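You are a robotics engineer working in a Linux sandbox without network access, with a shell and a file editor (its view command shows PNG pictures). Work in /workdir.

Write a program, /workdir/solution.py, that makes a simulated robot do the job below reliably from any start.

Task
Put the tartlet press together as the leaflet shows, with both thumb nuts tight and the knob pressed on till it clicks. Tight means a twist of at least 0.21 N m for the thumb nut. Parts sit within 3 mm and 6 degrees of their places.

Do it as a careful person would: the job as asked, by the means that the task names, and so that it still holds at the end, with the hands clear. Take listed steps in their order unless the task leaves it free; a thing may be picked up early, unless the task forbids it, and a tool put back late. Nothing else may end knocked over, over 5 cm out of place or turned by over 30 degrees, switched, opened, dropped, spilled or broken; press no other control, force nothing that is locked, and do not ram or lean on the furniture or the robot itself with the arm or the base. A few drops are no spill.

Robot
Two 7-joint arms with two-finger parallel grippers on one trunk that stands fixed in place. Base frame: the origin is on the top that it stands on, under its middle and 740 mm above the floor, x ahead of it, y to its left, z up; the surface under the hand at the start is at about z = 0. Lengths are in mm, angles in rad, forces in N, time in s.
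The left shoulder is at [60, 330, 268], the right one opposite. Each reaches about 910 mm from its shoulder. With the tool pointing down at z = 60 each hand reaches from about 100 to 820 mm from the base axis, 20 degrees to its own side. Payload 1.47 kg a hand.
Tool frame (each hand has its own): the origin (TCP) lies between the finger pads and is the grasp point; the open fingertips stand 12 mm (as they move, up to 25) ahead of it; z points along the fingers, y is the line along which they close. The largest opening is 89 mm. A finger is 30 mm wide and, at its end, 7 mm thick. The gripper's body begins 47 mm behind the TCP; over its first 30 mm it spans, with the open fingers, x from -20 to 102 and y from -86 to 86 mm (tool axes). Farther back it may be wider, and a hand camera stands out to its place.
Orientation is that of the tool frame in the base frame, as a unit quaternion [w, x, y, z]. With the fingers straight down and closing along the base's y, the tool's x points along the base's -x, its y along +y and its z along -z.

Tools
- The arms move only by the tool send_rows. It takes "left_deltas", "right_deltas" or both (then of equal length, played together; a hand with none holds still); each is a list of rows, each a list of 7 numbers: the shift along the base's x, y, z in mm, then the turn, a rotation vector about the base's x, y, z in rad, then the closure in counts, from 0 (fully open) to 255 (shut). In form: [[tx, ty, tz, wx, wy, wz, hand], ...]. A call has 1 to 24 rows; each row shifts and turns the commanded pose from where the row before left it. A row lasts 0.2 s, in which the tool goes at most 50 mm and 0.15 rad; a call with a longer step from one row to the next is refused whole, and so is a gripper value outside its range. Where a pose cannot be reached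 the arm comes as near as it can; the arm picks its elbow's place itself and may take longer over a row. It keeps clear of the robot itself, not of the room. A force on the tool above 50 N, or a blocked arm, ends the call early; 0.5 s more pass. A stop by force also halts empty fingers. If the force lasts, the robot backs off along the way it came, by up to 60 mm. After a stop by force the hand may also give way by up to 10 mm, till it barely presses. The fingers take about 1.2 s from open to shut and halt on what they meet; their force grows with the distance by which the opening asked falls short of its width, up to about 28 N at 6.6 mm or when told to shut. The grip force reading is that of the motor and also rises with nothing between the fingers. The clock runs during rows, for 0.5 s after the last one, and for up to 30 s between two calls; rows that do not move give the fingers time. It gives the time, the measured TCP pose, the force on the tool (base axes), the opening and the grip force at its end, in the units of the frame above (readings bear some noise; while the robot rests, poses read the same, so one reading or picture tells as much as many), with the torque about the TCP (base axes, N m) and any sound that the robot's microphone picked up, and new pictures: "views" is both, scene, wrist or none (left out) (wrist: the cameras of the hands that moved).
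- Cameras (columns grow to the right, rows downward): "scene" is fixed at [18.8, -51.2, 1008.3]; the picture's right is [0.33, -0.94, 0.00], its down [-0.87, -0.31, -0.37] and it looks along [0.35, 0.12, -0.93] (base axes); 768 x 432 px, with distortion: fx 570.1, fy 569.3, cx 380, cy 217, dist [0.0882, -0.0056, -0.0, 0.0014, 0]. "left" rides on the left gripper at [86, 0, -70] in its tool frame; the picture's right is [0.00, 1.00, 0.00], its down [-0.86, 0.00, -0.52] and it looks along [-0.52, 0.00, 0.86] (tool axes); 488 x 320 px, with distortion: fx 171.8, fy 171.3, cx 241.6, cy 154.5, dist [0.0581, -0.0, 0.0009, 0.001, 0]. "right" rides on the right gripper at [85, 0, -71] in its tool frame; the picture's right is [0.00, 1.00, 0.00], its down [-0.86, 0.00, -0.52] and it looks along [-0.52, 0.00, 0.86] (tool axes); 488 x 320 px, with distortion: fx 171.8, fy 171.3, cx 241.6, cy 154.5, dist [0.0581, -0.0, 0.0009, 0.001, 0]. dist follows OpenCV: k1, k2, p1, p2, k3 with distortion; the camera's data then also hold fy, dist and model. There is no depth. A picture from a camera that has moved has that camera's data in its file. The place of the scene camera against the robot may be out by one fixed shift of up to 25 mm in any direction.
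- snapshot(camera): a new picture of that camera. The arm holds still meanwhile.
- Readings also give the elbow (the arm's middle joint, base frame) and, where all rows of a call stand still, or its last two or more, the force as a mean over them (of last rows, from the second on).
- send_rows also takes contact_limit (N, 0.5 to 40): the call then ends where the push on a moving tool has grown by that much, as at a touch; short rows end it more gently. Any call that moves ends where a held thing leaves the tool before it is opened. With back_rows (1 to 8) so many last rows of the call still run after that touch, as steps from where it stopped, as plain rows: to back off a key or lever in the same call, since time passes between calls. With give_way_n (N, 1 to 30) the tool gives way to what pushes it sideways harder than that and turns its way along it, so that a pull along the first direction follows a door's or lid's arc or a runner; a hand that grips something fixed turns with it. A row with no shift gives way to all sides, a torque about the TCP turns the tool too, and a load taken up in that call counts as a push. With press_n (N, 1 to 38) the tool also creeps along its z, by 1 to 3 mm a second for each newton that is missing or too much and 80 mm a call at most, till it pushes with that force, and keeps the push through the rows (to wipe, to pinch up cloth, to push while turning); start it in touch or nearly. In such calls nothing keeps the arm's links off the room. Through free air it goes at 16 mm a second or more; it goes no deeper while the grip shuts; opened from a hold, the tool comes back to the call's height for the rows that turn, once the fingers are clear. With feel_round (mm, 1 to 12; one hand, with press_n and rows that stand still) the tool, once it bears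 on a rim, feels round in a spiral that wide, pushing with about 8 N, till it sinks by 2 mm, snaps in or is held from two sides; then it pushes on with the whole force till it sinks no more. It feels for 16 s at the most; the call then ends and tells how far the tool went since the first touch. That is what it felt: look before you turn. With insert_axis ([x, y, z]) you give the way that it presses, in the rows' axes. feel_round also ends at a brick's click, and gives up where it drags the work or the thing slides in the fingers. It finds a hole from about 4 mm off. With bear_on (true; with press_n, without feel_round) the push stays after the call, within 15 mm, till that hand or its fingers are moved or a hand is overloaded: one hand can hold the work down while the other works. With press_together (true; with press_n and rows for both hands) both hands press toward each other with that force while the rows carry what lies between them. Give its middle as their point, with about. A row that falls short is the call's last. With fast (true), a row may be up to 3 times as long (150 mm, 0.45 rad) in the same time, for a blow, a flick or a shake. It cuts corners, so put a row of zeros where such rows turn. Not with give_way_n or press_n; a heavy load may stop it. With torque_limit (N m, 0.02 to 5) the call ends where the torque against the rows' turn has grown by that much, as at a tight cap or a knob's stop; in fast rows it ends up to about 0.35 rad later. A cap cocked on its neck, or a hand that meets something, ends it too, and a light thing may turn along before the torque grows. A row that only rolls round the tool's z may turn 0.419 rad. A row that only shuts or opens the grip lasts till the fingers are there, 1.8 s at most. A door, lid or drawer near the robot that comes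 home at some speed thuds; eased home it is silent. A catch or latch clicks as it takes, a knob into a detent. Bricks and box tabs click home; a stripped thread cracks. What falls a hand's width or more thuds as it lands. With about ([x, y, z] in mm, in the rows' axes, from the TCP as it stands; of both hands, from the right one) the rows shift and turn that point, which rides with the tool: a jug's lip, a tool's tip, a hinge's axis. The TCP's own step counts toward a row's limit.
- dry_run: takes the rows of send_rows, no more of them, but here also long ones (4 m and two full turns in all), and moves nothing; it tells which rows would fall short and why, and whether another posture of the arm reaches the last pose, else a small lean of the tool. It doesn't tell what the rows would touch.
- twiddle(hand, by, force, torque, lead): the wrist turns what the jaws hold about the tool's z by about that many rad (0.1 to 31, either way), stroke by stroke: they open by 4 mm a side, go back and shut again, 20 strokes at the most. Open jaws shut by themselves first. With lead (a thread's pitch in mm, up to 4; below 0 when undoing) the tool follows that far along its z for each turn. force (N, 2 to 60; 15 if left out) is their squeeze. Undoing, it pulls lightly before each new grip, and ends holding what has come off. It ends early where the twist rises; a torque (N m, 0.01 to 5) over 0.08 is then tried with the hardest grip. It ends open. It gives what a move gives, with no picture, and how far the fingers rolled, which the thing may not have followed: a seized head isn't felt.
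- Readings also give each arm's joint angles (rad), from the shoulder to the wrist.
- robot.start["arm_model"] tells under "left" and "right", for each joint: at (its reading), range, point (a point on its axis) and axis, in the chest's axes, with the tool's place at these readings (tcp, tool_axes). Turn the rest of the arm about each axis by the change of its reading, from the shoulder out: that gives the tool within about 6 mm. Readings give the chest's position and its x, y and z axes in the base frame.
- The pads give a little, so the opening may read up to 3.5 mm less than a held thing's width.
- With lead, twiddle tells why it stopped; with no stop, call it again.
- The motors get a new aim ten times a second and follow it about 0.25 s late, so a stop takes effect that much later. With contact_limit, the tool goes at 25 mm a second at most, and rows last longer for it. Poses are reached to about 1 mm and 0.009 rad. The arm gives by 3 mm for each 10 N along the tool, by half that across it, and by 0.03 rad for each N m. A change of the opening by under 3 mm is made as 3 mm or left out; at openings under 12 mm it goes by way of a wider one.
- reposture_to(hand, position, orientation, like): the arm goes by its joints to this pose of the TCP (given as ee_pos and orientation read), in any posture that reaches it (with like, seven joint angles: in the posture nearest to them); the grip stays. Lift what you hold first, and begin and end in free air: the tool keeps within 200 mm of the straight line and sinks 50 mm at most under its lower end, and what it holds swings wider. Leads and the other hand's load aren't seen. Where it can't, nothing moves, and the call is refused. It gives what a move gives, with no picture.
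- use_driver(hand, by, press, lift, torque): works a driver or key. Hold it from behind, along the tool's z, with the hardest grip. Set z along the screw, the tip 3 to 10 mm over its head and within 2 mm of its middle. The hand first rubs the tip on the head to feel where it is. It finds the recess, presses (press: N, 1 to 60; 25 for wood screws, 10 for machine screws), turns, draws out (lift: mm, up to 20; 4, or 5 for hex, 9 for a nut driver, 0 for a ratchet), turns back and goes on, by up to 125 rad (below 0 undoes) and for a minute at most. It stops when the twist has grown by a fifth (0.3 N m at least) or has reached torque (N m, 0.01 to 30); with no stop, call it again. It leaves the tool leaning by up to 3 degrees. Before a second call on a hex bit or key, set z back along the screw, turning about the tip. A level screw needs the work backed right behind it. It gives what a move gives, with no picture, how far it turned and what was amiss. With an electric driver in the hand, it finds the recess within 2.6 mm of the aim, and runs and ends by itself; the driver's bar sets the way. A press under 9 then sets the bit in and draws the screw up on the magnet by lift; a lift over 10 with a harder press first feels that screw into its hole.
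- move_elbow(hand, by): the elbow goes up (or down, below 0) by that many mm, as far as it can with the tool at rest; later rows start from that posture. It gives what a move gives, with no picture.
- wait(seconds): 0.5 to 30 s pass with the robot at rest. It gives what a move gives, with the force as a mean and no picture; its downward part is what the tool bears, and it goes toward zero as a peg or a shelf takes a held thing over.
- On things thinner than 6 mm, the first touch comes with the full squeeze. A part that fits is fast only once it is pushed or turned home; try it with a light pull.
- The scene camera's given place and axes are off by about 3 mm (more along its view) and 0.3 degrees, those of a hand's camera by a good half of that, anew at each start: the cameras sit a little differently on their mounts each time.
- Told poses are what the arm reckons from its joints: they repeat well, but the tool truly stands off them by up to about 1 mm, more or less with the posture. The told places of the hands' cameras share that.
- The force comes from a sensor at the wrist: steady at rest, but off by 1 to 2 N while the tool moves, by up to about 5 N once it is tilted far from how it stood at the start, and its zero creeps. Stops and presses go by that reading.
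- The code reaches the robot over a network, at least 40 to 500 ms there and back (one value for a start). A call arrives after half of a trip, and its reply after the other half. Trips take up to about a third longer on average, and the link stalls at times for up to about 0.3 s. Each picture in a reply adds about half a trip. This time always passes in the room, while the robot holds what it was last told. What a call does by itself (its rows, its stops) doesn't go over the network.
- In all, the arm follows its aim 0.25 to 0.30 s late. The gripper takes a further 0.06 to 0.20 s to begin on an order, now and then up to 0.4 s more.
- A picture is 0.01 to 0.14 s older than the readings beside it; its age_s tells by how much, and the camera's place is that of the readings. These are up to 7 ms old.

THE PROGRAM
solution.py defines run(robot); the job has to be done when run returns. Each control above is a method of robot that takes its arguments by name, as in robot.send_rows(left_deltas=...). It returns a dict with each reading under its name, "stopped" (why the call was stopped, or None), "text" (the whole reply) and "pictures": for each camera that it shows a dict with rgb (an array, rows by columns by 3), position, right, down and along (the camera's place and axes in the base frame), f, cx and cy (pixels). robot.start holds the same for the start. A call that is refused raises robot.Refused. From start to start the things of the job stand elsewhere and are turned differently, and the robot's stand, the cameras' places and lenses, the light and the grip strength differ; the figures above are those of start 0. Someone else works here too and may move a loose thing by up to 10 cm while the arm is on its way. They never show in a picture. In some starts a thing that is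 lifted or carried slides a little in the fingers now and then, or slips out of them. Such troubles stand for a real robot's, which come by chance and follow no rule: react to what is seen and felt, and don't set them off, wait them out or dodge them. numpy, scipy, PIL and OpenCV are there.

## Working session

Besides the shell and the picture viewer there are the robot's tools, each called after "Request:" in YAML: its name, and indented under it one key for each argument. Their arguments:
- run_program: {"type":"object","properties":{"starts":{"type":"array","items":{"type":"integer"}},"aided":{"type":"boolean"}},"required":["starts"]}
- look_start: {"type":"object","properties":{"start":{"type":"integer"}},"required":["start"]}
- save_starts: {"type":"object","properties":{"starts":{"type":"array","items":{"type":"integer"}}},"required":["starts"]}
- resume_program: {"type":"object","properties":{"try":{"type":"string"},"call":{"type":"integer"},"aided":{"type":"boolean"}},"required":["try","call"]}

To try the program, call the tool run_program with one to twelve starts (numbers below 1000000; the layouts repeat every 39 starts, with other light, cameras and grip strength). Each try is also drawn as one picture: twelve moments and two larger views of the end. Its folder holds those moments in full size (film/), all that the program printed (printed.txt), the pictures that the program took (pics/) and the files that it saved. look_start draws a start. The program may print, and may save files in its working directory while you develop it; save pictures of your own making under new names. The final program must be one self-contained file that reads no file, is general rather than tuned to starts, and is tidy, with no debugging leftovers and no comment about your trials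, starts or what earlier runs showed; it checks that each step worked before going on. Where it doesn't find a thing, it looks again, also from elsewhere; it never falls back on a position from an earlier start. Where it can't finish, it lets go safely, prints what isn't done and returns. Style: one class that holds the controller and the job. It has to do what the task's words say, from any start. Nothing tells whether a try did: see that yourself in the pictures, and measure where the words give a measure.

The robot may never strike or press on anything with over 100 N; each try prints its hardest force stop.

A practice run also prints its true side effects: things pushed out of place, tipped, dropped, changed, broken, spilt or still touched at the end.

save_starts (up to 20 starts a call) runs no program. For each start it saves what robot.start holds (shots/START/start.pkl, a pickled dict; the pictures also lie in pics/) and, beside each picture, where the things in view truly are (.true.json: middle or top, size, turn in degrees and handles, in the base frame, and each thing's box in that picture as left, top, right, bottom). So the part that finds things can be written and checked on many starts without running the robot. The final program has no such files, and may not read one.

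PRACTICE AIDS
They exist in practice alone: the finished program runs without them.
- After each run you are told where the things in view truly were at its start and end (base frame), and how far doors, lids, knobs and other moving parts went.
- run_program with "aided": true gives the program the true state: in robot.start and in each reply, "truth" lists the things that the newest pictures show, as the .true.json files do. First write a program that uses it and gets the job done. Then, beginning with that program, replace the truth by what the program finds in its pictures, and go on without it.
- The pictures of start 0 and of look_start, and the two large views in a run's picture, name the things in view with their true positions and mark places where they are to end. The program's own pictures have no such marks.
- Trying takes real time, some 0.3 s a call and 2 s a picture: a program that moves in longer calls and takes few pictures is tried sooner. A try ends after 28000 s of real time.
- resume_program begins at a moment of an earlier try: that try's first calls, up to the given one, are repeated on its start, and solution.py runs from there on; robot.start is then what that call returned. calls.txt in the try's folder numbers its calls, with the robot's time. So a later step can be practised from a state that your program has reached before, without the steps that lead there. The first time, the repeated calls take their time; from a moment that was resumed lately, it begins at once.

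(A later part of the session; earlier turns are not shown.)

Request:
run_program:
  starts: [390,391,392,393,394,395,396,397,398,399,400,401]
  aided: true

```text
start 390: the program ran to its end; ended at 712 s after 487 calls; force stops 0; side effects: none; picture: runs/024_start390/film.png
truly, at the start (base frame, mm): tartlet press base middle [328.0, 105.0, 67.0], turned 175.0 degrees; press die middle [99.0, 141.0, 12.0], turned -82.0 degrees; fluted tartlet tin middle [424.0, 275.0, 11.0], turned 21.0 degrees; press punch middle [379.0, 459.0, 58.0], turned -48.0 degrees; spacer sleeve middle [214.0, 455.0, 52.0], turned -90.0 degrees; spacer sleeve middle [215.0, 375.0, 52.0], turned -90.0 degrees; press bridge middle [445.0, -248.0, 8.0], turned -41.0 degrees; guide bush middle [168.0, -53.0, 12.0], turned 151.0 degrees; stop ring middle [302.0, -329.0, 5.0], turned -154.0 degrees; thumb nut middle [380.0, 208.0, 7.0], turned -94.0 degrees; thumb nut middle [226.0, -77.0, 7.0], turned -147.0 degrees; palm knob middle [515.0, -36.0, 18.0], turned -129.0 degrees; peg rack middle [215.0, 415.0, 17.0], turned -90.0 degrees; leaflet middle [620.0, 237.0, 133.0], turned -88.0 degrees
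truly, at the end (base frame, mm): tartlet press base middle [328.0, 104.0, 67.0], turned 175.0 degrees; press die middle [327.0, 105.0, 33.0], turned -173.0 degrees; fluted tartlet tin middle [327.0, 104.0, 44.0], turned -24.0 degrees; press punch middle [328.0, 105.0, 93.0], turned -137.0 degrees; spacer sleeve middle [389.0, 100.0, 61.0], turned 166.0 degrees; spacer sleeve middle [266.0, 109.0, 61.0], turned 66.0 degrees; press bridge middle [328.0, 105.0, 109.0], turned -5.0 degrees; guide bush middle [328.0, 105.0, 117.0], turned 120.0 degrees; thumb nut middle [389.0, 99.0, 124.0], turned 152.0 degrees; thumb nut middle [266.0, 109.0, 124.0], turned -131.0 degrees; palm knob middle [328.0, 105.0, 157.0], turned -83.0 degrees

start 391: the program ran to its end; ended at 1016 s after 546 calls; force stops 0; side effects: none; picture: runs/024_start391/film.png
truly, at the start (base frame, mm): tartlet press base middle [376.0, 161.0, 67.0], turned 20.0 degrees; press die middle [434.0, 466.0, 12.0], turned -104.0 degrees; fluted tartlet tin middle [492.0, 278.0, 11.0], turned -81.0 degrees; press punch middle [227.0, 240.0, 58.0], turned 171.0 degrees; spacer sleeve middle [574.0, 438.0, 52.0], turned -132.0 degrees; spacer sleeve middle [521.0, 378.0, 52.0], turned -132.0 degrees; press bridge middle [101.0, -163.0, 8.0], turned 79.0 degrees; guide bush middle [142.0, 35.0, 12.0], turned 100.0 degrees; stop ring middle [223.0, 79.0, 5.0], turned -131.0 degrees; thumb nut middle [350.0, 375.0, 7.0], turned -26.0 degrees; thumb nut middle [145.0, 145.0, 7.0], turned -19.0 degrees; palm knob middle [199.0, -56.0, 18.0], turned -115.0 degrees; leaflet middle [542.0, -53.0, 133.0], turned -126.0 degrees; peg rack middle [548.0, 408.0, 17.0], turned -132.0 degrees
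truly, at the end (base frame, mm): tartlet press base middle [376.0, 161.0, 67.0], turned 20.0 degrees; press die middle [376.0, 160.0, 33.0], turned -119.0 degrees; fluted tartlet tin middle [377.0, 161.0, 44.0], turned -125.0 degrees; press punch middle [377.0, 161.0, 93.0], turned -1.0 degrees; spacer sleeve middle [318.0, 139.0, 61.0], turned -149.0 degrees; spacer sleeve middle [434.0, 182.0, 61.0], turned 130.0 degrees; press bridge middle [376.0, 161.0, 109.0], turned 20.0 degrees; guide bush middle [376.0, 161.0, 117.0], turned 57.0 degrees; stop ring middle [376.0, 161.0, 134.0], turned -130.0 degrees; thumb nut middle [434.0, 182.0, 124.0], turned 44.0 degrees; thumb nut middle [317.0, 140.0, 124.0], turned -10.0 degrees; palm knob middle [377.0, 161.0, 157.0], turned -161.0 degrees
punch: the part slipped out of the fingers

start 392: the program ran to its end; ended at 997 s after 535 calls; force stops 0; side effects: none; picture: runs/024_start392/film.png
truly, at the start (base frame, mm): tartlet press base middle [318.0, 289.0, 67.0], turned -134.0 degrees; press die middle [118.0, 217.0, 12.0], turned 44.0 degrees; fluted tartlet tin middle [345.0, 486.0, 11.0], turned 32.0 degrees; press punch middle [302.0, 589.0, 58.0], turned 111.0 degrees; spacer sleeve middle [173.0, 625.0, 52.0], turned -93.0 degrees; spacer sleeve middle [170.0, 545.0, 52.0], turned -93.0 degrees; press bridge middle [116.0, 69.0, 8.0], turned -99.0 degrees; guide bush middle [440.0, -70.0, 12.0], turned -110.0 degrees; stop ring middle [285.0, 85.0, 5.0], turned -87.0 degrees; thumb nut middle [286.0, 13.0, 7.0], turned -160.0 degrees; thumb nut middle [355.0, 115.0, 7.0], turned 19.0 degrees; palm knob middle [42.0, -143.0, 18.0], turned 132.0 degrees; peg rack middle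 [171.0, 585.0, 17.0], turned -93.0 degrees
truly, at the end (base frame, mm): tartlet press base middle [318.0, 289.0, 67.0], turned -134.0 degrees; press die middle [319.0, 289.0, 33.0], turned 14.0 degrees; fluted tartlet tin middle [319.0, 289.0, 44.0], turned -13.0 degrees; press punch middle [319.0, 289.0, 93.0], turned 66.0 degrees; spacer sleeve middle [361.0, 334.0, 61.0], turned -112.0 degrees; spacer sleeve middle [275.0, 244.0, 61.0], turned -108.0 degrees; press bridge middle [319.0, 289.0, 109.0], turned -134.0 degrees; guide bush middle [319.0, 289.0, 117.0], turned 30.0 degrees; stop ring middle [319.0, 289.0, 134.0], turned -162.0 degrees; thumb nut middle [275.0, 244.0, 124.0], turned -155.0 degrees; thumb nut middle [361.0, 334.0, 124.0], turned 49.0 degrees; palm knob middle [319.0, 289.0, 157.0], turned -124.0 degrees
knob: the part slipped out of the fingers

start 393: the program ran to its end; ended at 774 s after 528 calls; force stops 0; side effects: none; picture: runs/024_start393/film.png
truly, at the start (base frame, mm): tartlet press base middle [382.0, 210.0, 67.0], turned -137.0 degrees; press die middle [97.0, 215.0, 12.0], turned -70.0 degrees; fluted tartlet tin middle [221.0, 150.0, 11.0], turned 64.0 degrees; press punch middle [360.0, 416.0, 58.0], turned -81.0 degrees; spacer sleeve middle [205.0, 557.0, 52.0], turned -91.0 degrees; spacer sleeve middle [204.0, 477.0, 52.0], turned -91.0 degrees; press bridge middle [333.0, -47.0, 8.0], turned 48.0 degrees; guide bush middle [352.0, 58.0, 12.0], turned -160.0 degrees; stop ring middle [204.0, -67.0, 5.0], turned -72.0 degrees; thumb nut middle [457.0, 20.0, 7.0], turned 171.0 degrees; thumb nut middle [248.0, 64.0, 7.0], turned -54.0 degrees; palm knob middle [314.0, -202.0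, 18.0], turned -174.0 degrees; leaflet middle [620.0, 272.0, 133.0], turned -84.0 degrees; peg rack middle [204.0, 517.0, 17.0], turned -91.0 degrees
truly, at the end (base frame, mm): tartlet press base middle [382.0, 210.0, 67.0], turned -137.0 degrees; press die middle [382.0, 209.0, 33.0], turned 8.0 degrees; fluted tartlet tin middle [382.0, 209.0, 44.0], turned 20.0 degrees; press punch middle [382.0, 210.0, 93.0], turned -80.0 degrees; spacer sleeve middle [337.0, 167.0, 61.0], turned 154.0 degrees; spacer sleeve middle [427.0, 252.0, 61.0], turned 95.0 degrees; press bridge middle [382.0, 210.0, 109.0], turned 43.0 degrees; guide bush middle [383.0, 210.0, 117.0], turned -101.0 degrees; stop ring middle [383.0, 210.0, 134.0], turned -44.0 degrees; thumb nut middle [427.0, 252.0, 124.0], turned -124.0 degrees; thumb nut middle [336.0, 167.0, 124.0], turned 42.0 degrees; palm knob middle [382.0, 210.0, 157.0], turned -171.0 degrees
sleeve 2: the part slipped out of the fingers

start 394: the program ran to its end; ended at 964 s after 521 calls; force stops 0; side effects: none; picture: runs/024_start394/film.png
truly, at the start (base frame, mm): tartlet press base middle [160.0, 122.0, 67.0], turned 61.0 degrees; press die middle [125.0, 515.0, 12.0], turned 128.0 degrees; fluted tartlet tin middle [424.0, 333.0, 11.0], turned 169.0 degrees; press punch middle [201.0, 346.0, 58.0], turned -17.0 degrees; spacer sleeve middle [238.0, 514.0, 52.0], turned -96.0 degrees; spacer sleeve middle [230.0, 434.0, 52.0], turned -96.0 degrees; press bridge middle [399.0, 96.0, 8.0], turned -178.0 degrees; guide bush middle [29.0, 79.0, 12.0], turned 28.0 degrees; stop ring middle [416.0, -11.0, 5.0], turned -79.0 degrees; thumb nut middle [52.0, -74.0, 7.0], turned -162.0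 degrees; thumb nut middle [296.0, 16.0, 7.0], turned -166.0 degrees; palm knob middle [173.0, -151.0, 18.0], turned -168.0 degrees; peg rack middle [234.0, 474.0, 17.0], turned -96.0 degrees; leaflet middle [606.0, 338.0, 133.0], turned -90.0 degrees
truly, at the end (base frame, mm): tartlet press base middle [160.0, 122.0, 67.0], turned 61.0 degrees; press die middle [160.0, 122.0, 33.0], turned 24.0 degrees; fluted tartlet tin middle [161.0, 122.0, 44.0], turned 94.0 degrees; press punch middle [161.0, 122.0, 93.0], turned 149.0 degrees; spacer sleeve middle [190.0, 176.0, 61.0], turned 114.0 degrees; spacer sleeve middle [130.0, 68.0, 61.0], turned 99.0 degrees; press bridge middle [161.0, 122.0, 109.0], turned -119.0 degrees; guide bush middle [161.0, 122.0, 117.0], turned -17.0 degrees; stop ring middle [161.0, 122.0, 134.0], turned -6.0 degrees; thumb nut middle [130.0, 68.0, 124.0], turned 55.0 degrees; thumb nut middle [191.0, 176.0, 124.0], turned 140.0 degrees; palm knob middle [161.0, 122.0, 157.0], turned 147.0 degrees

start 395: the program ran to its end; ended at 763 s after 511 calls; force stops 0; side effects: none; picture: runs/024_start395/film.png
truly, at the start (base frame, mm): tartlet press base middle [358.0, 169.0, 67.0], turned 64.0 degrees; press die middle [291.0, 507.0, 12.0], turned 167.0 degrees; fluted tartlet tin middle [173.0, 225.0, 11.0], turned 76.0 degrees; press punch middle [287.0, 369.0, 58.0], turned -72.0 degrees; spacer sleeve middle [177.0, 449.0, 52.0], turned -73.0 degrees; spacer sleeve middle [201.0, 373.0, 52.0], turned -73.0 degrees; press bridge middle [493.0, -51.0, 8.0], turned -35.0 degrees; guide bush middle [446.0, -166.0, 12.0], turned -165.0 degrees; stop ring middle [104.0, 62.0, 5.0], turned -143.0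 degrees; thumb nut middle [137.0, -68.0, 7.0], turned 92.0 degrees; thumb nut middle [179.0, 145.0, 7.0], turned -38.0 degrees; palm knob middle [205.0, 57.0, 18.0], turned -42.0 degrees; leaflet middle [590.0, 332.0, 133.0], turned -86.0 degrees; peg rack middle [189.0, 411.0, 17.0], turned -73.0 degrees
truly, at the end (base frame, mm): tartlet press base middle [358.0, 169.0, 67.0], turned 64.0 degrees; press die middle [357.0, 169.0, 33.0], turned 122.0 degrees; fluted tartlet tin middle [357.0, 169.0, 44.0], turned 106.0 degrees; press punch middle [358.0, 169.0, 93.0], turned -30.0 degrees; spacer sleeve middle [385.0, 224.0, 61.0], turned 152.0 degrees; spacer sleeve middle [330.0, 113.0, 61.0], turned 157.0 degrees; press bridge middle [358.0, 169.0, 109.0], turned 64.0 degrees; guide bush middle [358.0, 169.0, 117.0], turned -121.0 degrees; stop ring middle [358.0, 169.0, 134.0], turned -158.0 degrees; thumb nut middle [330.0, 113.0, 124.0], turned 105.0 degrees; thumb nut middle [385.0, 225.0, 124.0], turned -69.0 degrees; palm knob middle [358.0, 169.0, 157.0], turned -28.0 degrees
bridge: the part slipped out of the fingers

start 396: the program ran to its end; ended at 698 s after 452 calls; force stops 0; side effects: none; picture: runs/024_start396/film.png
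truly, at the start (base frame, mm): tartlet press base middle [346.0, -191.0, 67.0], turned -45.0 degrees; press die middle [316.0, 1.0, 12.0], turned -124.0 degrees; fluted tartlet tin middle [240.0, -49.0, 11.0], turned -24.0 degrees; press punch middle [112.0, 66.0, 58.0], turned -69.0 degrees; spacer sleeve middle [58.0, -93.0, 52.0], turned -73.0 degrees; press bridge middle [276.0, -370.0, 8.0], turned -38.0 degrees; guide bush middle [477.0, -286.0, 12.0], turned -21.0 degrees; stop ring middle [549.0, -235.0, 5.0], turned 82.0 degrees; thumb nut middle [546.0, -307.0, 7.0], turned 43.0 degrees; thumb nut middle [285.0, -269.0, 7.0], turned 108.0 degrees; palm knob middle [484.0, -407.0, 18.0], turned 57.0 degrees; leaflet middle [545.0, 17.0, 133.0], turned -45.0 degrees
truly, at the end (base frame, mm): tartlet press base middle [346.0, -191.0, 67.0], turned -45.0 degrees; press die middle [347.0, -192.0, 33.0], turned 159.0 degrees; fluted tartlet tin middle [348.0, -192.0, 44.0], turned -23.0 degrees; press punch middle [347.0, -191.0, 93.0], turned 171.0 degrees; spacer sleeve middle [302.0, -147.0, 61.0], turned -88.0 degrees; spacer sleeve middle [391.0, -235.0, 61.0], turned -21.0 degrees; press bridge middle [347.0, -191.0, 109.0], turned 135.0 degrees; guide bush middle [347.0, -191.0, 117.0], turned -80.0 degrees; stop ring middle [347.0, -191.0, 134.0], turned 69.0 degrees; thumb nut middle [302.0, -147.0, 124.0], turned 75.0 degrees; thumb nut middle [390.0, -235.0, 124.0], turned 8.0 degrees; palm knob middle [347.0, -191.0, 157.0], turned 72.0 degrees

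start 397: the program ran to its end; ended at 885 s after 515 calls; force stops 0; side effects: none; picture: runs/024_start397/film.png
truly, at the start (base frame, mm): tartlet press base middle [301.0, 213.0, 67.0], turned -99.0 degrees; press die middle [172.0, 218.0, 12.0], turned 47.0 degrees; press punch middle [454.0, 237.0, 58.0], turned 106.0 degrees; spacer sleeve middle [331.0, 533.0, 52.0], turned -111.0 degrees; spacer sleeve middle [302.0, 459.0, 52.0], turned -111.0 degrees; press bridge middle [418.0, 11.0, 8.0], turned 83.0 degrees; guide bush middle [277.0, 53.0, 12.0], turned -52.0 degrees; stop ring middle [282.0, -227.0, 5.0], turned 170.0 degrees; thumb nut middle [357.0, -232.0, 7.0], turned -43.0 degrees; thumb nut middle [355.0, -36.0, 7.0], turned 167.0 degrees; palm knob middle [129.0, 34.0, 18.0], turned -39.0 degrees; leaflet middle [633.0, 367.0, 133.0], turned -86.0 degrees; peg rack middle [316.0, 496.0, 17.0], turned -111.0 degrees
truly, at the end (base frame, mm): tartlet press base middle [300.0, 213.0, 67.0], turned -99.0 degrees; press die middle [300.0, 212.0, 33.0], turned 76.0 degrees; fluted tartlet tin middle [300.0, 212.0, 44.0], turned 116.0 degrees; press punch middle [300.0, 213.0, 93.0], turned 68.0 degrees; spacer sleeve middle [310.0, 274.0, 61.0], turned -156.0 degrees; spacer sleeve middle [290.0, 151.0, 61.0], turned -126.0 degrees; press bridge middle [300.0, 213.0, 109.0], turned 81.0 degrees; guide bush middle [300.0, 213.0, 117.0], turned -114.0 degrees; stop ring middle [300.0, 213.0, 134.0], turned 156.0 degrees; thumb nut middle [290.0, 152.0, 124.0], turned 14.0 degrees; thumb nut middle [310.0, 274.0, 124.0], turned -160.0 degrees; palm knob middle [300.0, 213.0, 157.0], turned 64.0 degrees
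punch: the part slipped out of the fingers
bridge: the part slipped out of the fingers

start 398: the program ran to its end; ended at 747 s after 511 calls; force stops 0; side effects: none; picture: runs/024_start398/film.png
truly, at the start (base frame, mm): tartlet press base middle [307.0, 221.0, 67.0], turned -147.0 degrees; press die middle [188.0, 424.0, 12.0], turned 122.0 degrees; fluted tartlet tin middle [153.0, 266.0, 11.0], turned -120.0 degrees; press punch middle [363.0, 579.0, 58.0], turned -51.0 degrees; spacer sleeve middle [494.0, 483.0, 52.0], turned -139.0 degrees; spacer sleeve middle [434.0, 431.0, 52.0], turned -139.0 degrees; press bridge middle [315.0, 36.0, 8.0], turned -127.0 degrees; guide bush middle [118.0, 169.0, 12.0], turned -83.0 degrees; thumb nut middle [222.0, 335.0, 7.0], turned 177.0 degrees; thumb nut middle [446.0, 203.0, 7.0], turned -130.0 degrees; palm knob middle [118.0, 29.0, 18.0], turned -38.0 degrees; leaflet middle [515.0, -19.0, 133.0], turned -135.0 degrees; peg rack middle [464.0, 457.0, 17.0], turned -139.0 degrees
truly, at the end (base frame, mm): tartlet press base middle [307.0, 222.0, 67.0], turned -147.0 degrees; press die middle [307.0, 222.0, 33.0], turned -59.0 degrees; fluted tartlet tin middle [307.0, 222.0, 44.0], turned -166.0 degrees; press punch middle [307.0, 222.0, 93.0], turned -125.0 degrees; spacer sleeve middle [255.0, 187.0, 61.0], turned -169.0 degrees; spacer sleeve middle [360.0, 255.0, 61.0], turned 175.0 degrees; press bridge middle [308.0, 221.0, 109.0], turned -147.0 degrees; guide bush middle [308.0, 222.0, 117.0], turned -22.0 degrees; stop ring middle [307.0, 222.0, 134.0], turned 158.0 degrees; thumb nut middle [255.0, 188.0, 124.0], turned -117.0 degrees; thumb nut middle [359.0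, 256.0, 124.0], turned -153.0 degrees; palm knob middle [307.0, 222.0, 157.0], turned -54.0 degrees

start 399: the program ran to its end; ended at 928 s after 590 calls; force stops 0; side effects: none; picture: runs/024_start399/film.png
truly, at the start (base frame, mm): tartlet press base middle [319.0, 216.0, 67.0], turned -140.0 degrees; press die middle [277.0, 413.0, 12.0], turned 104.0 degrees; fluted tartlet tin middle [207.0, 341.0, 11.0], turned 165.0 degrees; press punch middle [508.0, 394.0, 58.0], turned -71.0 degrees; spacer sleeve middle [477.0, 533.0, 52.0], turned -164.0 degrees; spacer sleeve middle [401.0, 510.0, 52.0], turned -164.0 degrees; press bridge middle [157.0, 76.0, 8.0], turned 27.0 degrees; guide bush middle [-90.0, 73.0, 12.0], turned 156.0 degrees; stop ring middle [41.0, -166.0, 5.0], turned 176.0 degrees; thumb nut middle [62.0, 131.0, 7.0], turned -153.0 degrees; thumb nut middle [186.0, -105.0, 7.0], turned 51.0 degrees; palm knob middle [67.0, 210.0, 18.0], turned -141.0 degrees; leaflet middle [631.0, 170.0, 133.0], turned -118.0 degrees; peg rack middle [439.0, 522.0, 17.0], turned -164.0 degrees
truly, at the end (base frame, mm): tartlet press base middle [319.0, 216.0, 67.0], turned -140.0 degrees; press die middle [319.0, 216.0, 33.0], turned 43.0 degrees; fluted tartlet tin middle [320.0, 216.0, 44.0], turned 15.0 degrees; press punch middle [319.0, 216.0, 93.0], turned -101.0 degrees; spacer sleeve middle [271.0, 176.0, 61.0], turned 164.0 degrees; spacer sleeve middle [366.0, 256.0, 61.0], turned -173.0 degrees; press bridge middle [319.0, 217.0, 109.0], turned 40.0 degrees; guide bush middle [319.0, 216.0, 117.0], turned 110.0 degrees; stop ring middle [319.0, 216.0, 134.0], turned -141.0 degrees; thumb nut middle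 [366.0, 256.0, 124.0], turned -117.0 degrees; thumb nut middle [271.0, 176.0, 124.0], turned 91.0 degrees; palm knob middle [319.0, 216.0, 157.0], turned -172.0 degrees

start 400: the program ran to its end; ended at 822 s after 474 calls; force stops 0; side effects: none; picture: runs/024_start400/film.png
truly, at the start (base frame, mm): tartlet press base middle [327.0, 138.0, 67.0], turned -165.0 degrees; press die middle [186.0, 300.0, 12.0], turned 174.0 degrees; fluted tartlet tin middle [262.0, 500.0, 11.0], turned -3.0 degrees; press punch middle [417.0, 274.0, 58.0], turned 38.0 degrees; spacer sleeve middle [317.0, 379.0, 52.0], turned -100.0 degrees; spacer sleeve middle [304.0, 301.0, 52.0], turned -100.0 degrees; press bridge middle [236.0, -305.0, 8.0], turned -6.0 degrees; guide bush middle [423.0, -75.0, 12.0], turned -16.0 degrees; stop ring middle [177.0, -82.0, 5.0], turned -9.0 degrees; thumb nut middle [452.0, -8.0, 7.0], turned -30.0 degrees; thumb nut middle [229.0, -26.0, 7.0], turned 121.0 degrees; palm knob middle [346.0, -194.0, 18.0], turned 2.0 degrees; leaflet middle [620.0, 307.0, 133.0], turned -83.0 degrees; peg rack middle [310.0, 340.0, 17.0], turned -100.0 degrees
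truly, at the end (base frame, mm): tartlet press base middle [327.0, 138.0, 67.0], turned -165.0 degrees; press die middle [327.0, 137.0, 33.0], turned 115.0 degrees; fluted tartlet tin middle [327.0, 137.0, 44.0], turned -94.0 degrees; press punch middle [328.0, 138.0, 93.0], turned 84.0 degrees; spacer sleeve middle [268.0, 122.0, 61.0], turned 178.0 degrees; spacer sleeve middle [387.0, 155.0, 61.0], turned -68.0 degrees; press bridge middle [327.0, 138.0, 109.0], turned 15.0 degrees; guide bush middle [328.0, 138.0, 117.0], turned -49.0 degrees; stop ring middle [328.0, 138.0, 134.0], turned 33.0 degrees; thumb nut middle [387.0, 154.0, 124.0], turned -101.0 degrees; thumb nut middle [267.0, 122.0, 124.0], turned 95.0 degrees; palm knob middle [328.0, 138.0, 157.0], turned 16.0 degrees

start 401: the program ran to its end; ended at 1286 s after 779 calls; force stops 0; side effects: none; picture: runs/024_start401/film.png
truly, at the start (base frame, mm): tartlet press base middle [471.0, 232.0, 67.0], turned 21.0 degrees; press die middle [237.0, 415.0, 12.0], turned 88.0 degrees; press punch middle [590.0, 363.0, 58.0], turned -82.0 degrees; spacer sleeve middle [427.0, 539.0, 52.0], turned -169.0 degrees; spacer sleeve middle [349.0, 523.0, 52.0], turned -169.0 degrees; press bridge middle [162.0, 41.0, 8.0], turned -13.0 degrees; guide bush middle [44.0, 136.0, 12.0], turned -25.0 degrees; thumb nut middle [360.0, 87.0, 7.0], turned 27.0 degrees; palm knob middle [85.0, -74.0, 18.0], turned 115.0 degrees; leaflet middle [614.0, 73.0, 133.0], turned -131.0 degrees; peg rack middle [388.0, 531.0, 17.0], turned -169.0 degrees
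truly, at the end (base frame, mm): tartlet press base middle [471.0, 232.0, 67.0], turned 21.0 degrees; press die middle [470.0, 232.0, 33.0], turned -92.0 degrees; fluted tartlet tin middle [471.0, 232.0, 44.0], turned -92.0 degrees; press punch middle [472.0, 231.0, 93.0], turned -94.0 degrees; spacer sleeve middle [413.0, 209.0, 61.0], turned 86.0 degrees; spacer sleeve middle [529.0, 254.0, 61.0], turned 130.0 degrees; press bridge middle [471.0, 232.0, 109.0], turned 21.0 degrees; guide bush middle [472.0, 232.0, 117.0], turned 35.0 degrees; stop ring middle [472.0, 231.0, 134.0], turned 77.0 degrees; thumb nut middle [413.0, 209.0, 124.0], turned -105.0 degrees; thumb nut middle [528.0, 254.0, 124.0], turned -49.0 degrees; palm knob middle [472.0, 231.0, 157.0], turned 73.0 degrees
ring: the fingers did not close on the part
knob: the part slipped out of the fingers
knob: the part slipped out of the fingers
```

```bash
cd /workdir; python tmp/sm.py '024*' | cut -c1-220; grep -h "HOME.*ring" runs/024_start390/notes.txt; echo; grep -B8 -A14 "TROUBLE take the fingers" runs/024_start401/notes.txt | cut -c1-170; for r in 393 395 397; do echo == $r; grep -B4 -A5 "TROUBLE" runs/024_start$r/notes.txt | cut -c1-150; done
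```

```text
024_start390 [35|9] SURVEY views 9 sheet (([-1.,  1.]), -1) missing []  max err 2.8 False
024_start391 [41|8] SURVEY views 8 sheet (([-0., -2.]), 1) missing []  max err 2.9 False
024_start392 [34|6] SURVEY views 8 sheet (([-2., -1.]), 0) missing []  max err 4.5 False
024_start393 [52|14] SURVEY views 11 sheet (([-1., -1.]), 0) missing []  max err 3.0 False
024_start394 [43|10] SURVEY views 9 sheet (([ 1., -1.]), 0) missing []  max err 2.4 False
024_start395 [40|12] SURVEY views 8 sheet (([ 1., -0.]), -1) missing []  max err 6.0 False
024_start396 [44|13] SURVEY views 9 sheet (([-1., -1.]), 0) missing []  max err 2.9 False
024_start397 [50|17] SURVEY views 10 sheet (([-1., -1.]), 0) missing []  max err 2.6 False
024_start398 [29|9] SURVEY views 8 sheet (([-0., -0.]), 0) missing []  max err 2.2 False
024_start399 [179|52] SURVEY views 22 sheet (([-0.,  2.]), 0) missing []  max err 4.2 False
024_start400 [47|14] SURVEY views 9 sheet (([-1., -0.]), 0) missing []  max err 2.2 False
024_start401 [184|56] SURVEY views 28 sheet (([-1.,  1.]), 0) missing []  max err 3.3 False
die 14 median 1.0 worst [(2.2, 'start392', '10'), (2.0, 'start401', '30'), (1.6, 'start391', '10')]
base 132 median 0.8 worst [(2.5, 'start397', '45'), (2.1, 'start397', '39'), (2.1, 'start397', '58')]
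tin 13 median 0.6 worst [(1.9, 'start398', '21'), (1.5, 'start401', '36'), (1.2, 'start392', '21')]
punch 14 median 1.1 worst [(2.4, 'start394', '23'), (2.0, 'start391', '22'), (2.0, 'start391', '38')]
sleeve 24 median 1.1 worst [(2.6, 'start393', '49'), (2.1, 'start397', '43'), (1.8, 'start398', '39')]
bridge 13 median 0.9 worst [(1.6, 'start397', '56'), (1.4, 'start395', '40'), (1.3, 'start400', '41')]
nut 25 median 0.8 worst [(1.5, 'start394', '47'), (1.4, 'start391', '62'), (1.3, 'start390', '53')]
bush 13 median 1.1 worst [(2.1, 'start401', '78'), (1.8, 'start392', '63'), (1.5, 'start394', '64')]
ring 12 median 0.7 worst [(1.5, 'start397', '80'), (1.1, 'start396', '65'), (1.0, 'start392', '69')]
knob 17 median 0.9 worst [(4.4, 'start401', '112'), (1.8, 'start401', '121'), (1.5, 'start391', '86')]
{('bridge', np.True_): 0.72, ('bush', np.True_): 0.59, ('die', np.True_): 0.68, ('knob', np.True_): 0.7, ('nut', np.True_): 0.49, ('punch', np.True_): 0.72, ('ring', np.True_): 0.67, ('sleeve', np.True_): 0.41, ('tin', n
[667|65] HOME #68 ring True 0.71 shown 0.83 true [0.1 0.4 0.2]

[777|97] >> take ring
[793|106] posture off left 0.15 [ 2.59 -0.84 -0.32  1.92 -0.85  2.08  1.57] [ 2.438 -0.803 -0.276  1.93  -0.789  1.998  1.503]
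[794|106] posture off left 0.17 [ 2.9  -0.92 -0.08  2.05 -0.92  2.18  2.18] [ 2.731 -0.918 -0.042  2.063 -0.874  2.079  2.101]
[798|106] plan left [-97.  -7.  27.] yaw -0.26 lean 1.1 rise 190 cost 4.1
[799|106]   check #82 ring z 217 err [-1.1, 2.5] NOT UPDATED
[804|106]   check #83 ring z 72 err [-0.1, 1.3] 
[810|106]     {'contact_limit': 4} [-96.2  -8.   26.5] F [-0.5 -0.5 -0.6] w 40.9  
[810|106]   check #84 ring z 26 err [42.9, 86.3] 
[816|106] TROUBLE take the fingers did not close on the part
[818|106] >> search ring
[830|109] plan left [ 61. 170. 300.] yaw 2.7 lean 0.4 rise 0 cost -0.8
[840|110] plan left [-161.   64.  300.] yaw -1.55 lean 0.4 rise 0 cost -0.5
[841|110] NOTE #86 ring [-81. -12.   0.] -> [-125.  -97.    0.] err [-1.1, 0.6]
[863|117] plan left [  59. -175.  170.] yaw -2.74 lean 0.65 rise 0 cost -0.6
[884|123] plan left [-204.   73.  170.] yaw -0.74 lean 0.65 rise 0 cost -1.3
[888|124] plan left [-273.  -64.  170.] yaw -1.02 lean 0.65 rise 0 cost -1.1
[889|127] >> take ring
[911|133] plan right [-124.  -97.   27.] yaw -2.88 lean 0.0 rise 110 cost 4.6
[913|134]   check #90 ring z 137 err [-0.9, 0.8] 
[917|134]   check #91 ring z 72 err [-0.3, 1.0] 
[922|134]     {'contact_limit': 4} [-123.9  -96.9   27.9] F [-0.4 -0.1 -0.2] w 42.3  
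[922|134]   check #92 ring z 28 err [-0.5, 0.2] 
[929|134] >> fit ring
== 393
[261|42]   check #41 sleeve 2 z 134 err [0.5, 0.2] 
[266|42]     {'contact_limit': 4} [205.1 556.5  89. ] F [ 0.1 -0.3 -0.7] w 37.2  
[266|42]   check #42 sleeve 2 z 89 err [0.7, 0.0] 
[271|42]     {} [204.7 557.1 234. ] F [ 0.2 -0.6 -0.4] w 0.0 stopped in row 7 (left hand): the held thing left the tool; the commanded pose is now the
[271|42] TROUBLE take the part slipped out of the fingers
[272|42] >> search sleeve 2
[273|42] plan left [185. 474. 300.] yaw 2.54 lean 0.4 rise 0 cost -0.9
[280|43] plan left [360. 668. 170.] yaw 2.56 lean 0.65 rise 0 cost -1.2
[288|43] plan left [ 33. 580. 170.] yaw -0.52 lean 0.65 rise 0 cost -1.1
[297|44] plan left [314. 434. 170.] yaw 2.28 lean 0.65 rise 0 cost -1.1
== 395
[298|37]     {'contact_limit': 4} [492.3 -51.2  27.3] F [-0.3 -0.1 -0.1] w 52.4  
[298|37]   check #40 bridge z 27 err [-1.4, -0.2] yaw -0.1 
[305|37] >> fit bridge
[306|37]     {} [464.3  21.5 247.8] F [1.7 1.1 2. ] w 0.0 stopped (left hand): the held thing left the tool; the commanded pose is now the measured on
[306|37] TROUBLE fit the part slipped out of the fingers
[306|37] >> search bridge
[308|38] plan left [389.  61. 300.] yaw -1.68 lean 0.4 rise 0 cost -1.4
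[317|38] plan left [298. -99. 170.] yaw 0.14 lean 0.65 rise 0 cost -1.2
[326|39] plan right [653. -33. 170.] yaw 1.74 lean 0.65 rise 0 cost 0.3
[334|40] plan right [365. 147. 170.] yaw 0.26 lean 0.65 rise 0 cost -0.7
== 397
[173|29]   check #23 punch z 141 err [-0.3, -1.3] 
[180|29]     {'contact_limit': 4} [453.3 235.6  96.6] F [ 0.5 -0.2  0. ] w 36.0  
[180|29]   check #24 punch z 97 err [-0.5, -1.2] 
[185|29]     {} [453.3 236.4 240.7] F [ 0.3 -0.3 -0.2] w 0.0 stopped in row 7 (left hand): the held thing left the tool; the commanded pose is now the
[185|29] TROUBLE take the part slipped out of the fingers
[185|29] >> search punch
[186|29] plan left [473. 154. 300.] yaw 1.0 lean 0.4 rise 0 cost -1.3
[197|30] plan left [469. 437. 170.] yaw -1.24 lean 0.65 rise 0 cost -1.2
[206|32] plan left [320. 107. 170.] yaw 0.76 lean 0.65 rise 0 cost -1.0
[217|33] plan left [333. 345. 170.] yaw -1.92 lean 0.65 rise 0 cost -1.1
--
[382|53]   check #48 bridge z 72 err [-0.9, 0.4] yaw 0.0 
[387|53]     {'contact_limit': 4} [417.3  10.9  27.9] F [ 0.5  0.1 -0.1] w 52.6  
[387|54]   check #49 bridge z 28 err [-1.0, 0.7] yaw 0.0 
[393|54]     {} [416.7  11.9 217.8] F [ 0.2  0.1 -0.3] w 1.1 stopped in row 8 (left hand): the held thing left the tool; the commanded pose is now the
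[393|54] TROUBLE take the part slipped out of the fingers
[395|54] >> search bridge
[397|54] plan left [477. -48. 300.] yaw -2.72 lean 0.4 rise 0 cost -0.9
[402|54] plan left [603.  79. 170.] yaw -1.57 lean 0.65 rise 0 cost -0.4
[411|55] plan left [241.  76. 170.] yaw 0.83 lean 0.65 rise 0 cost -1.2
[416|55] plan left [ 494. -151.  170.] yaw 0.83 lean 0.65 rise 0 cost -0.5
```

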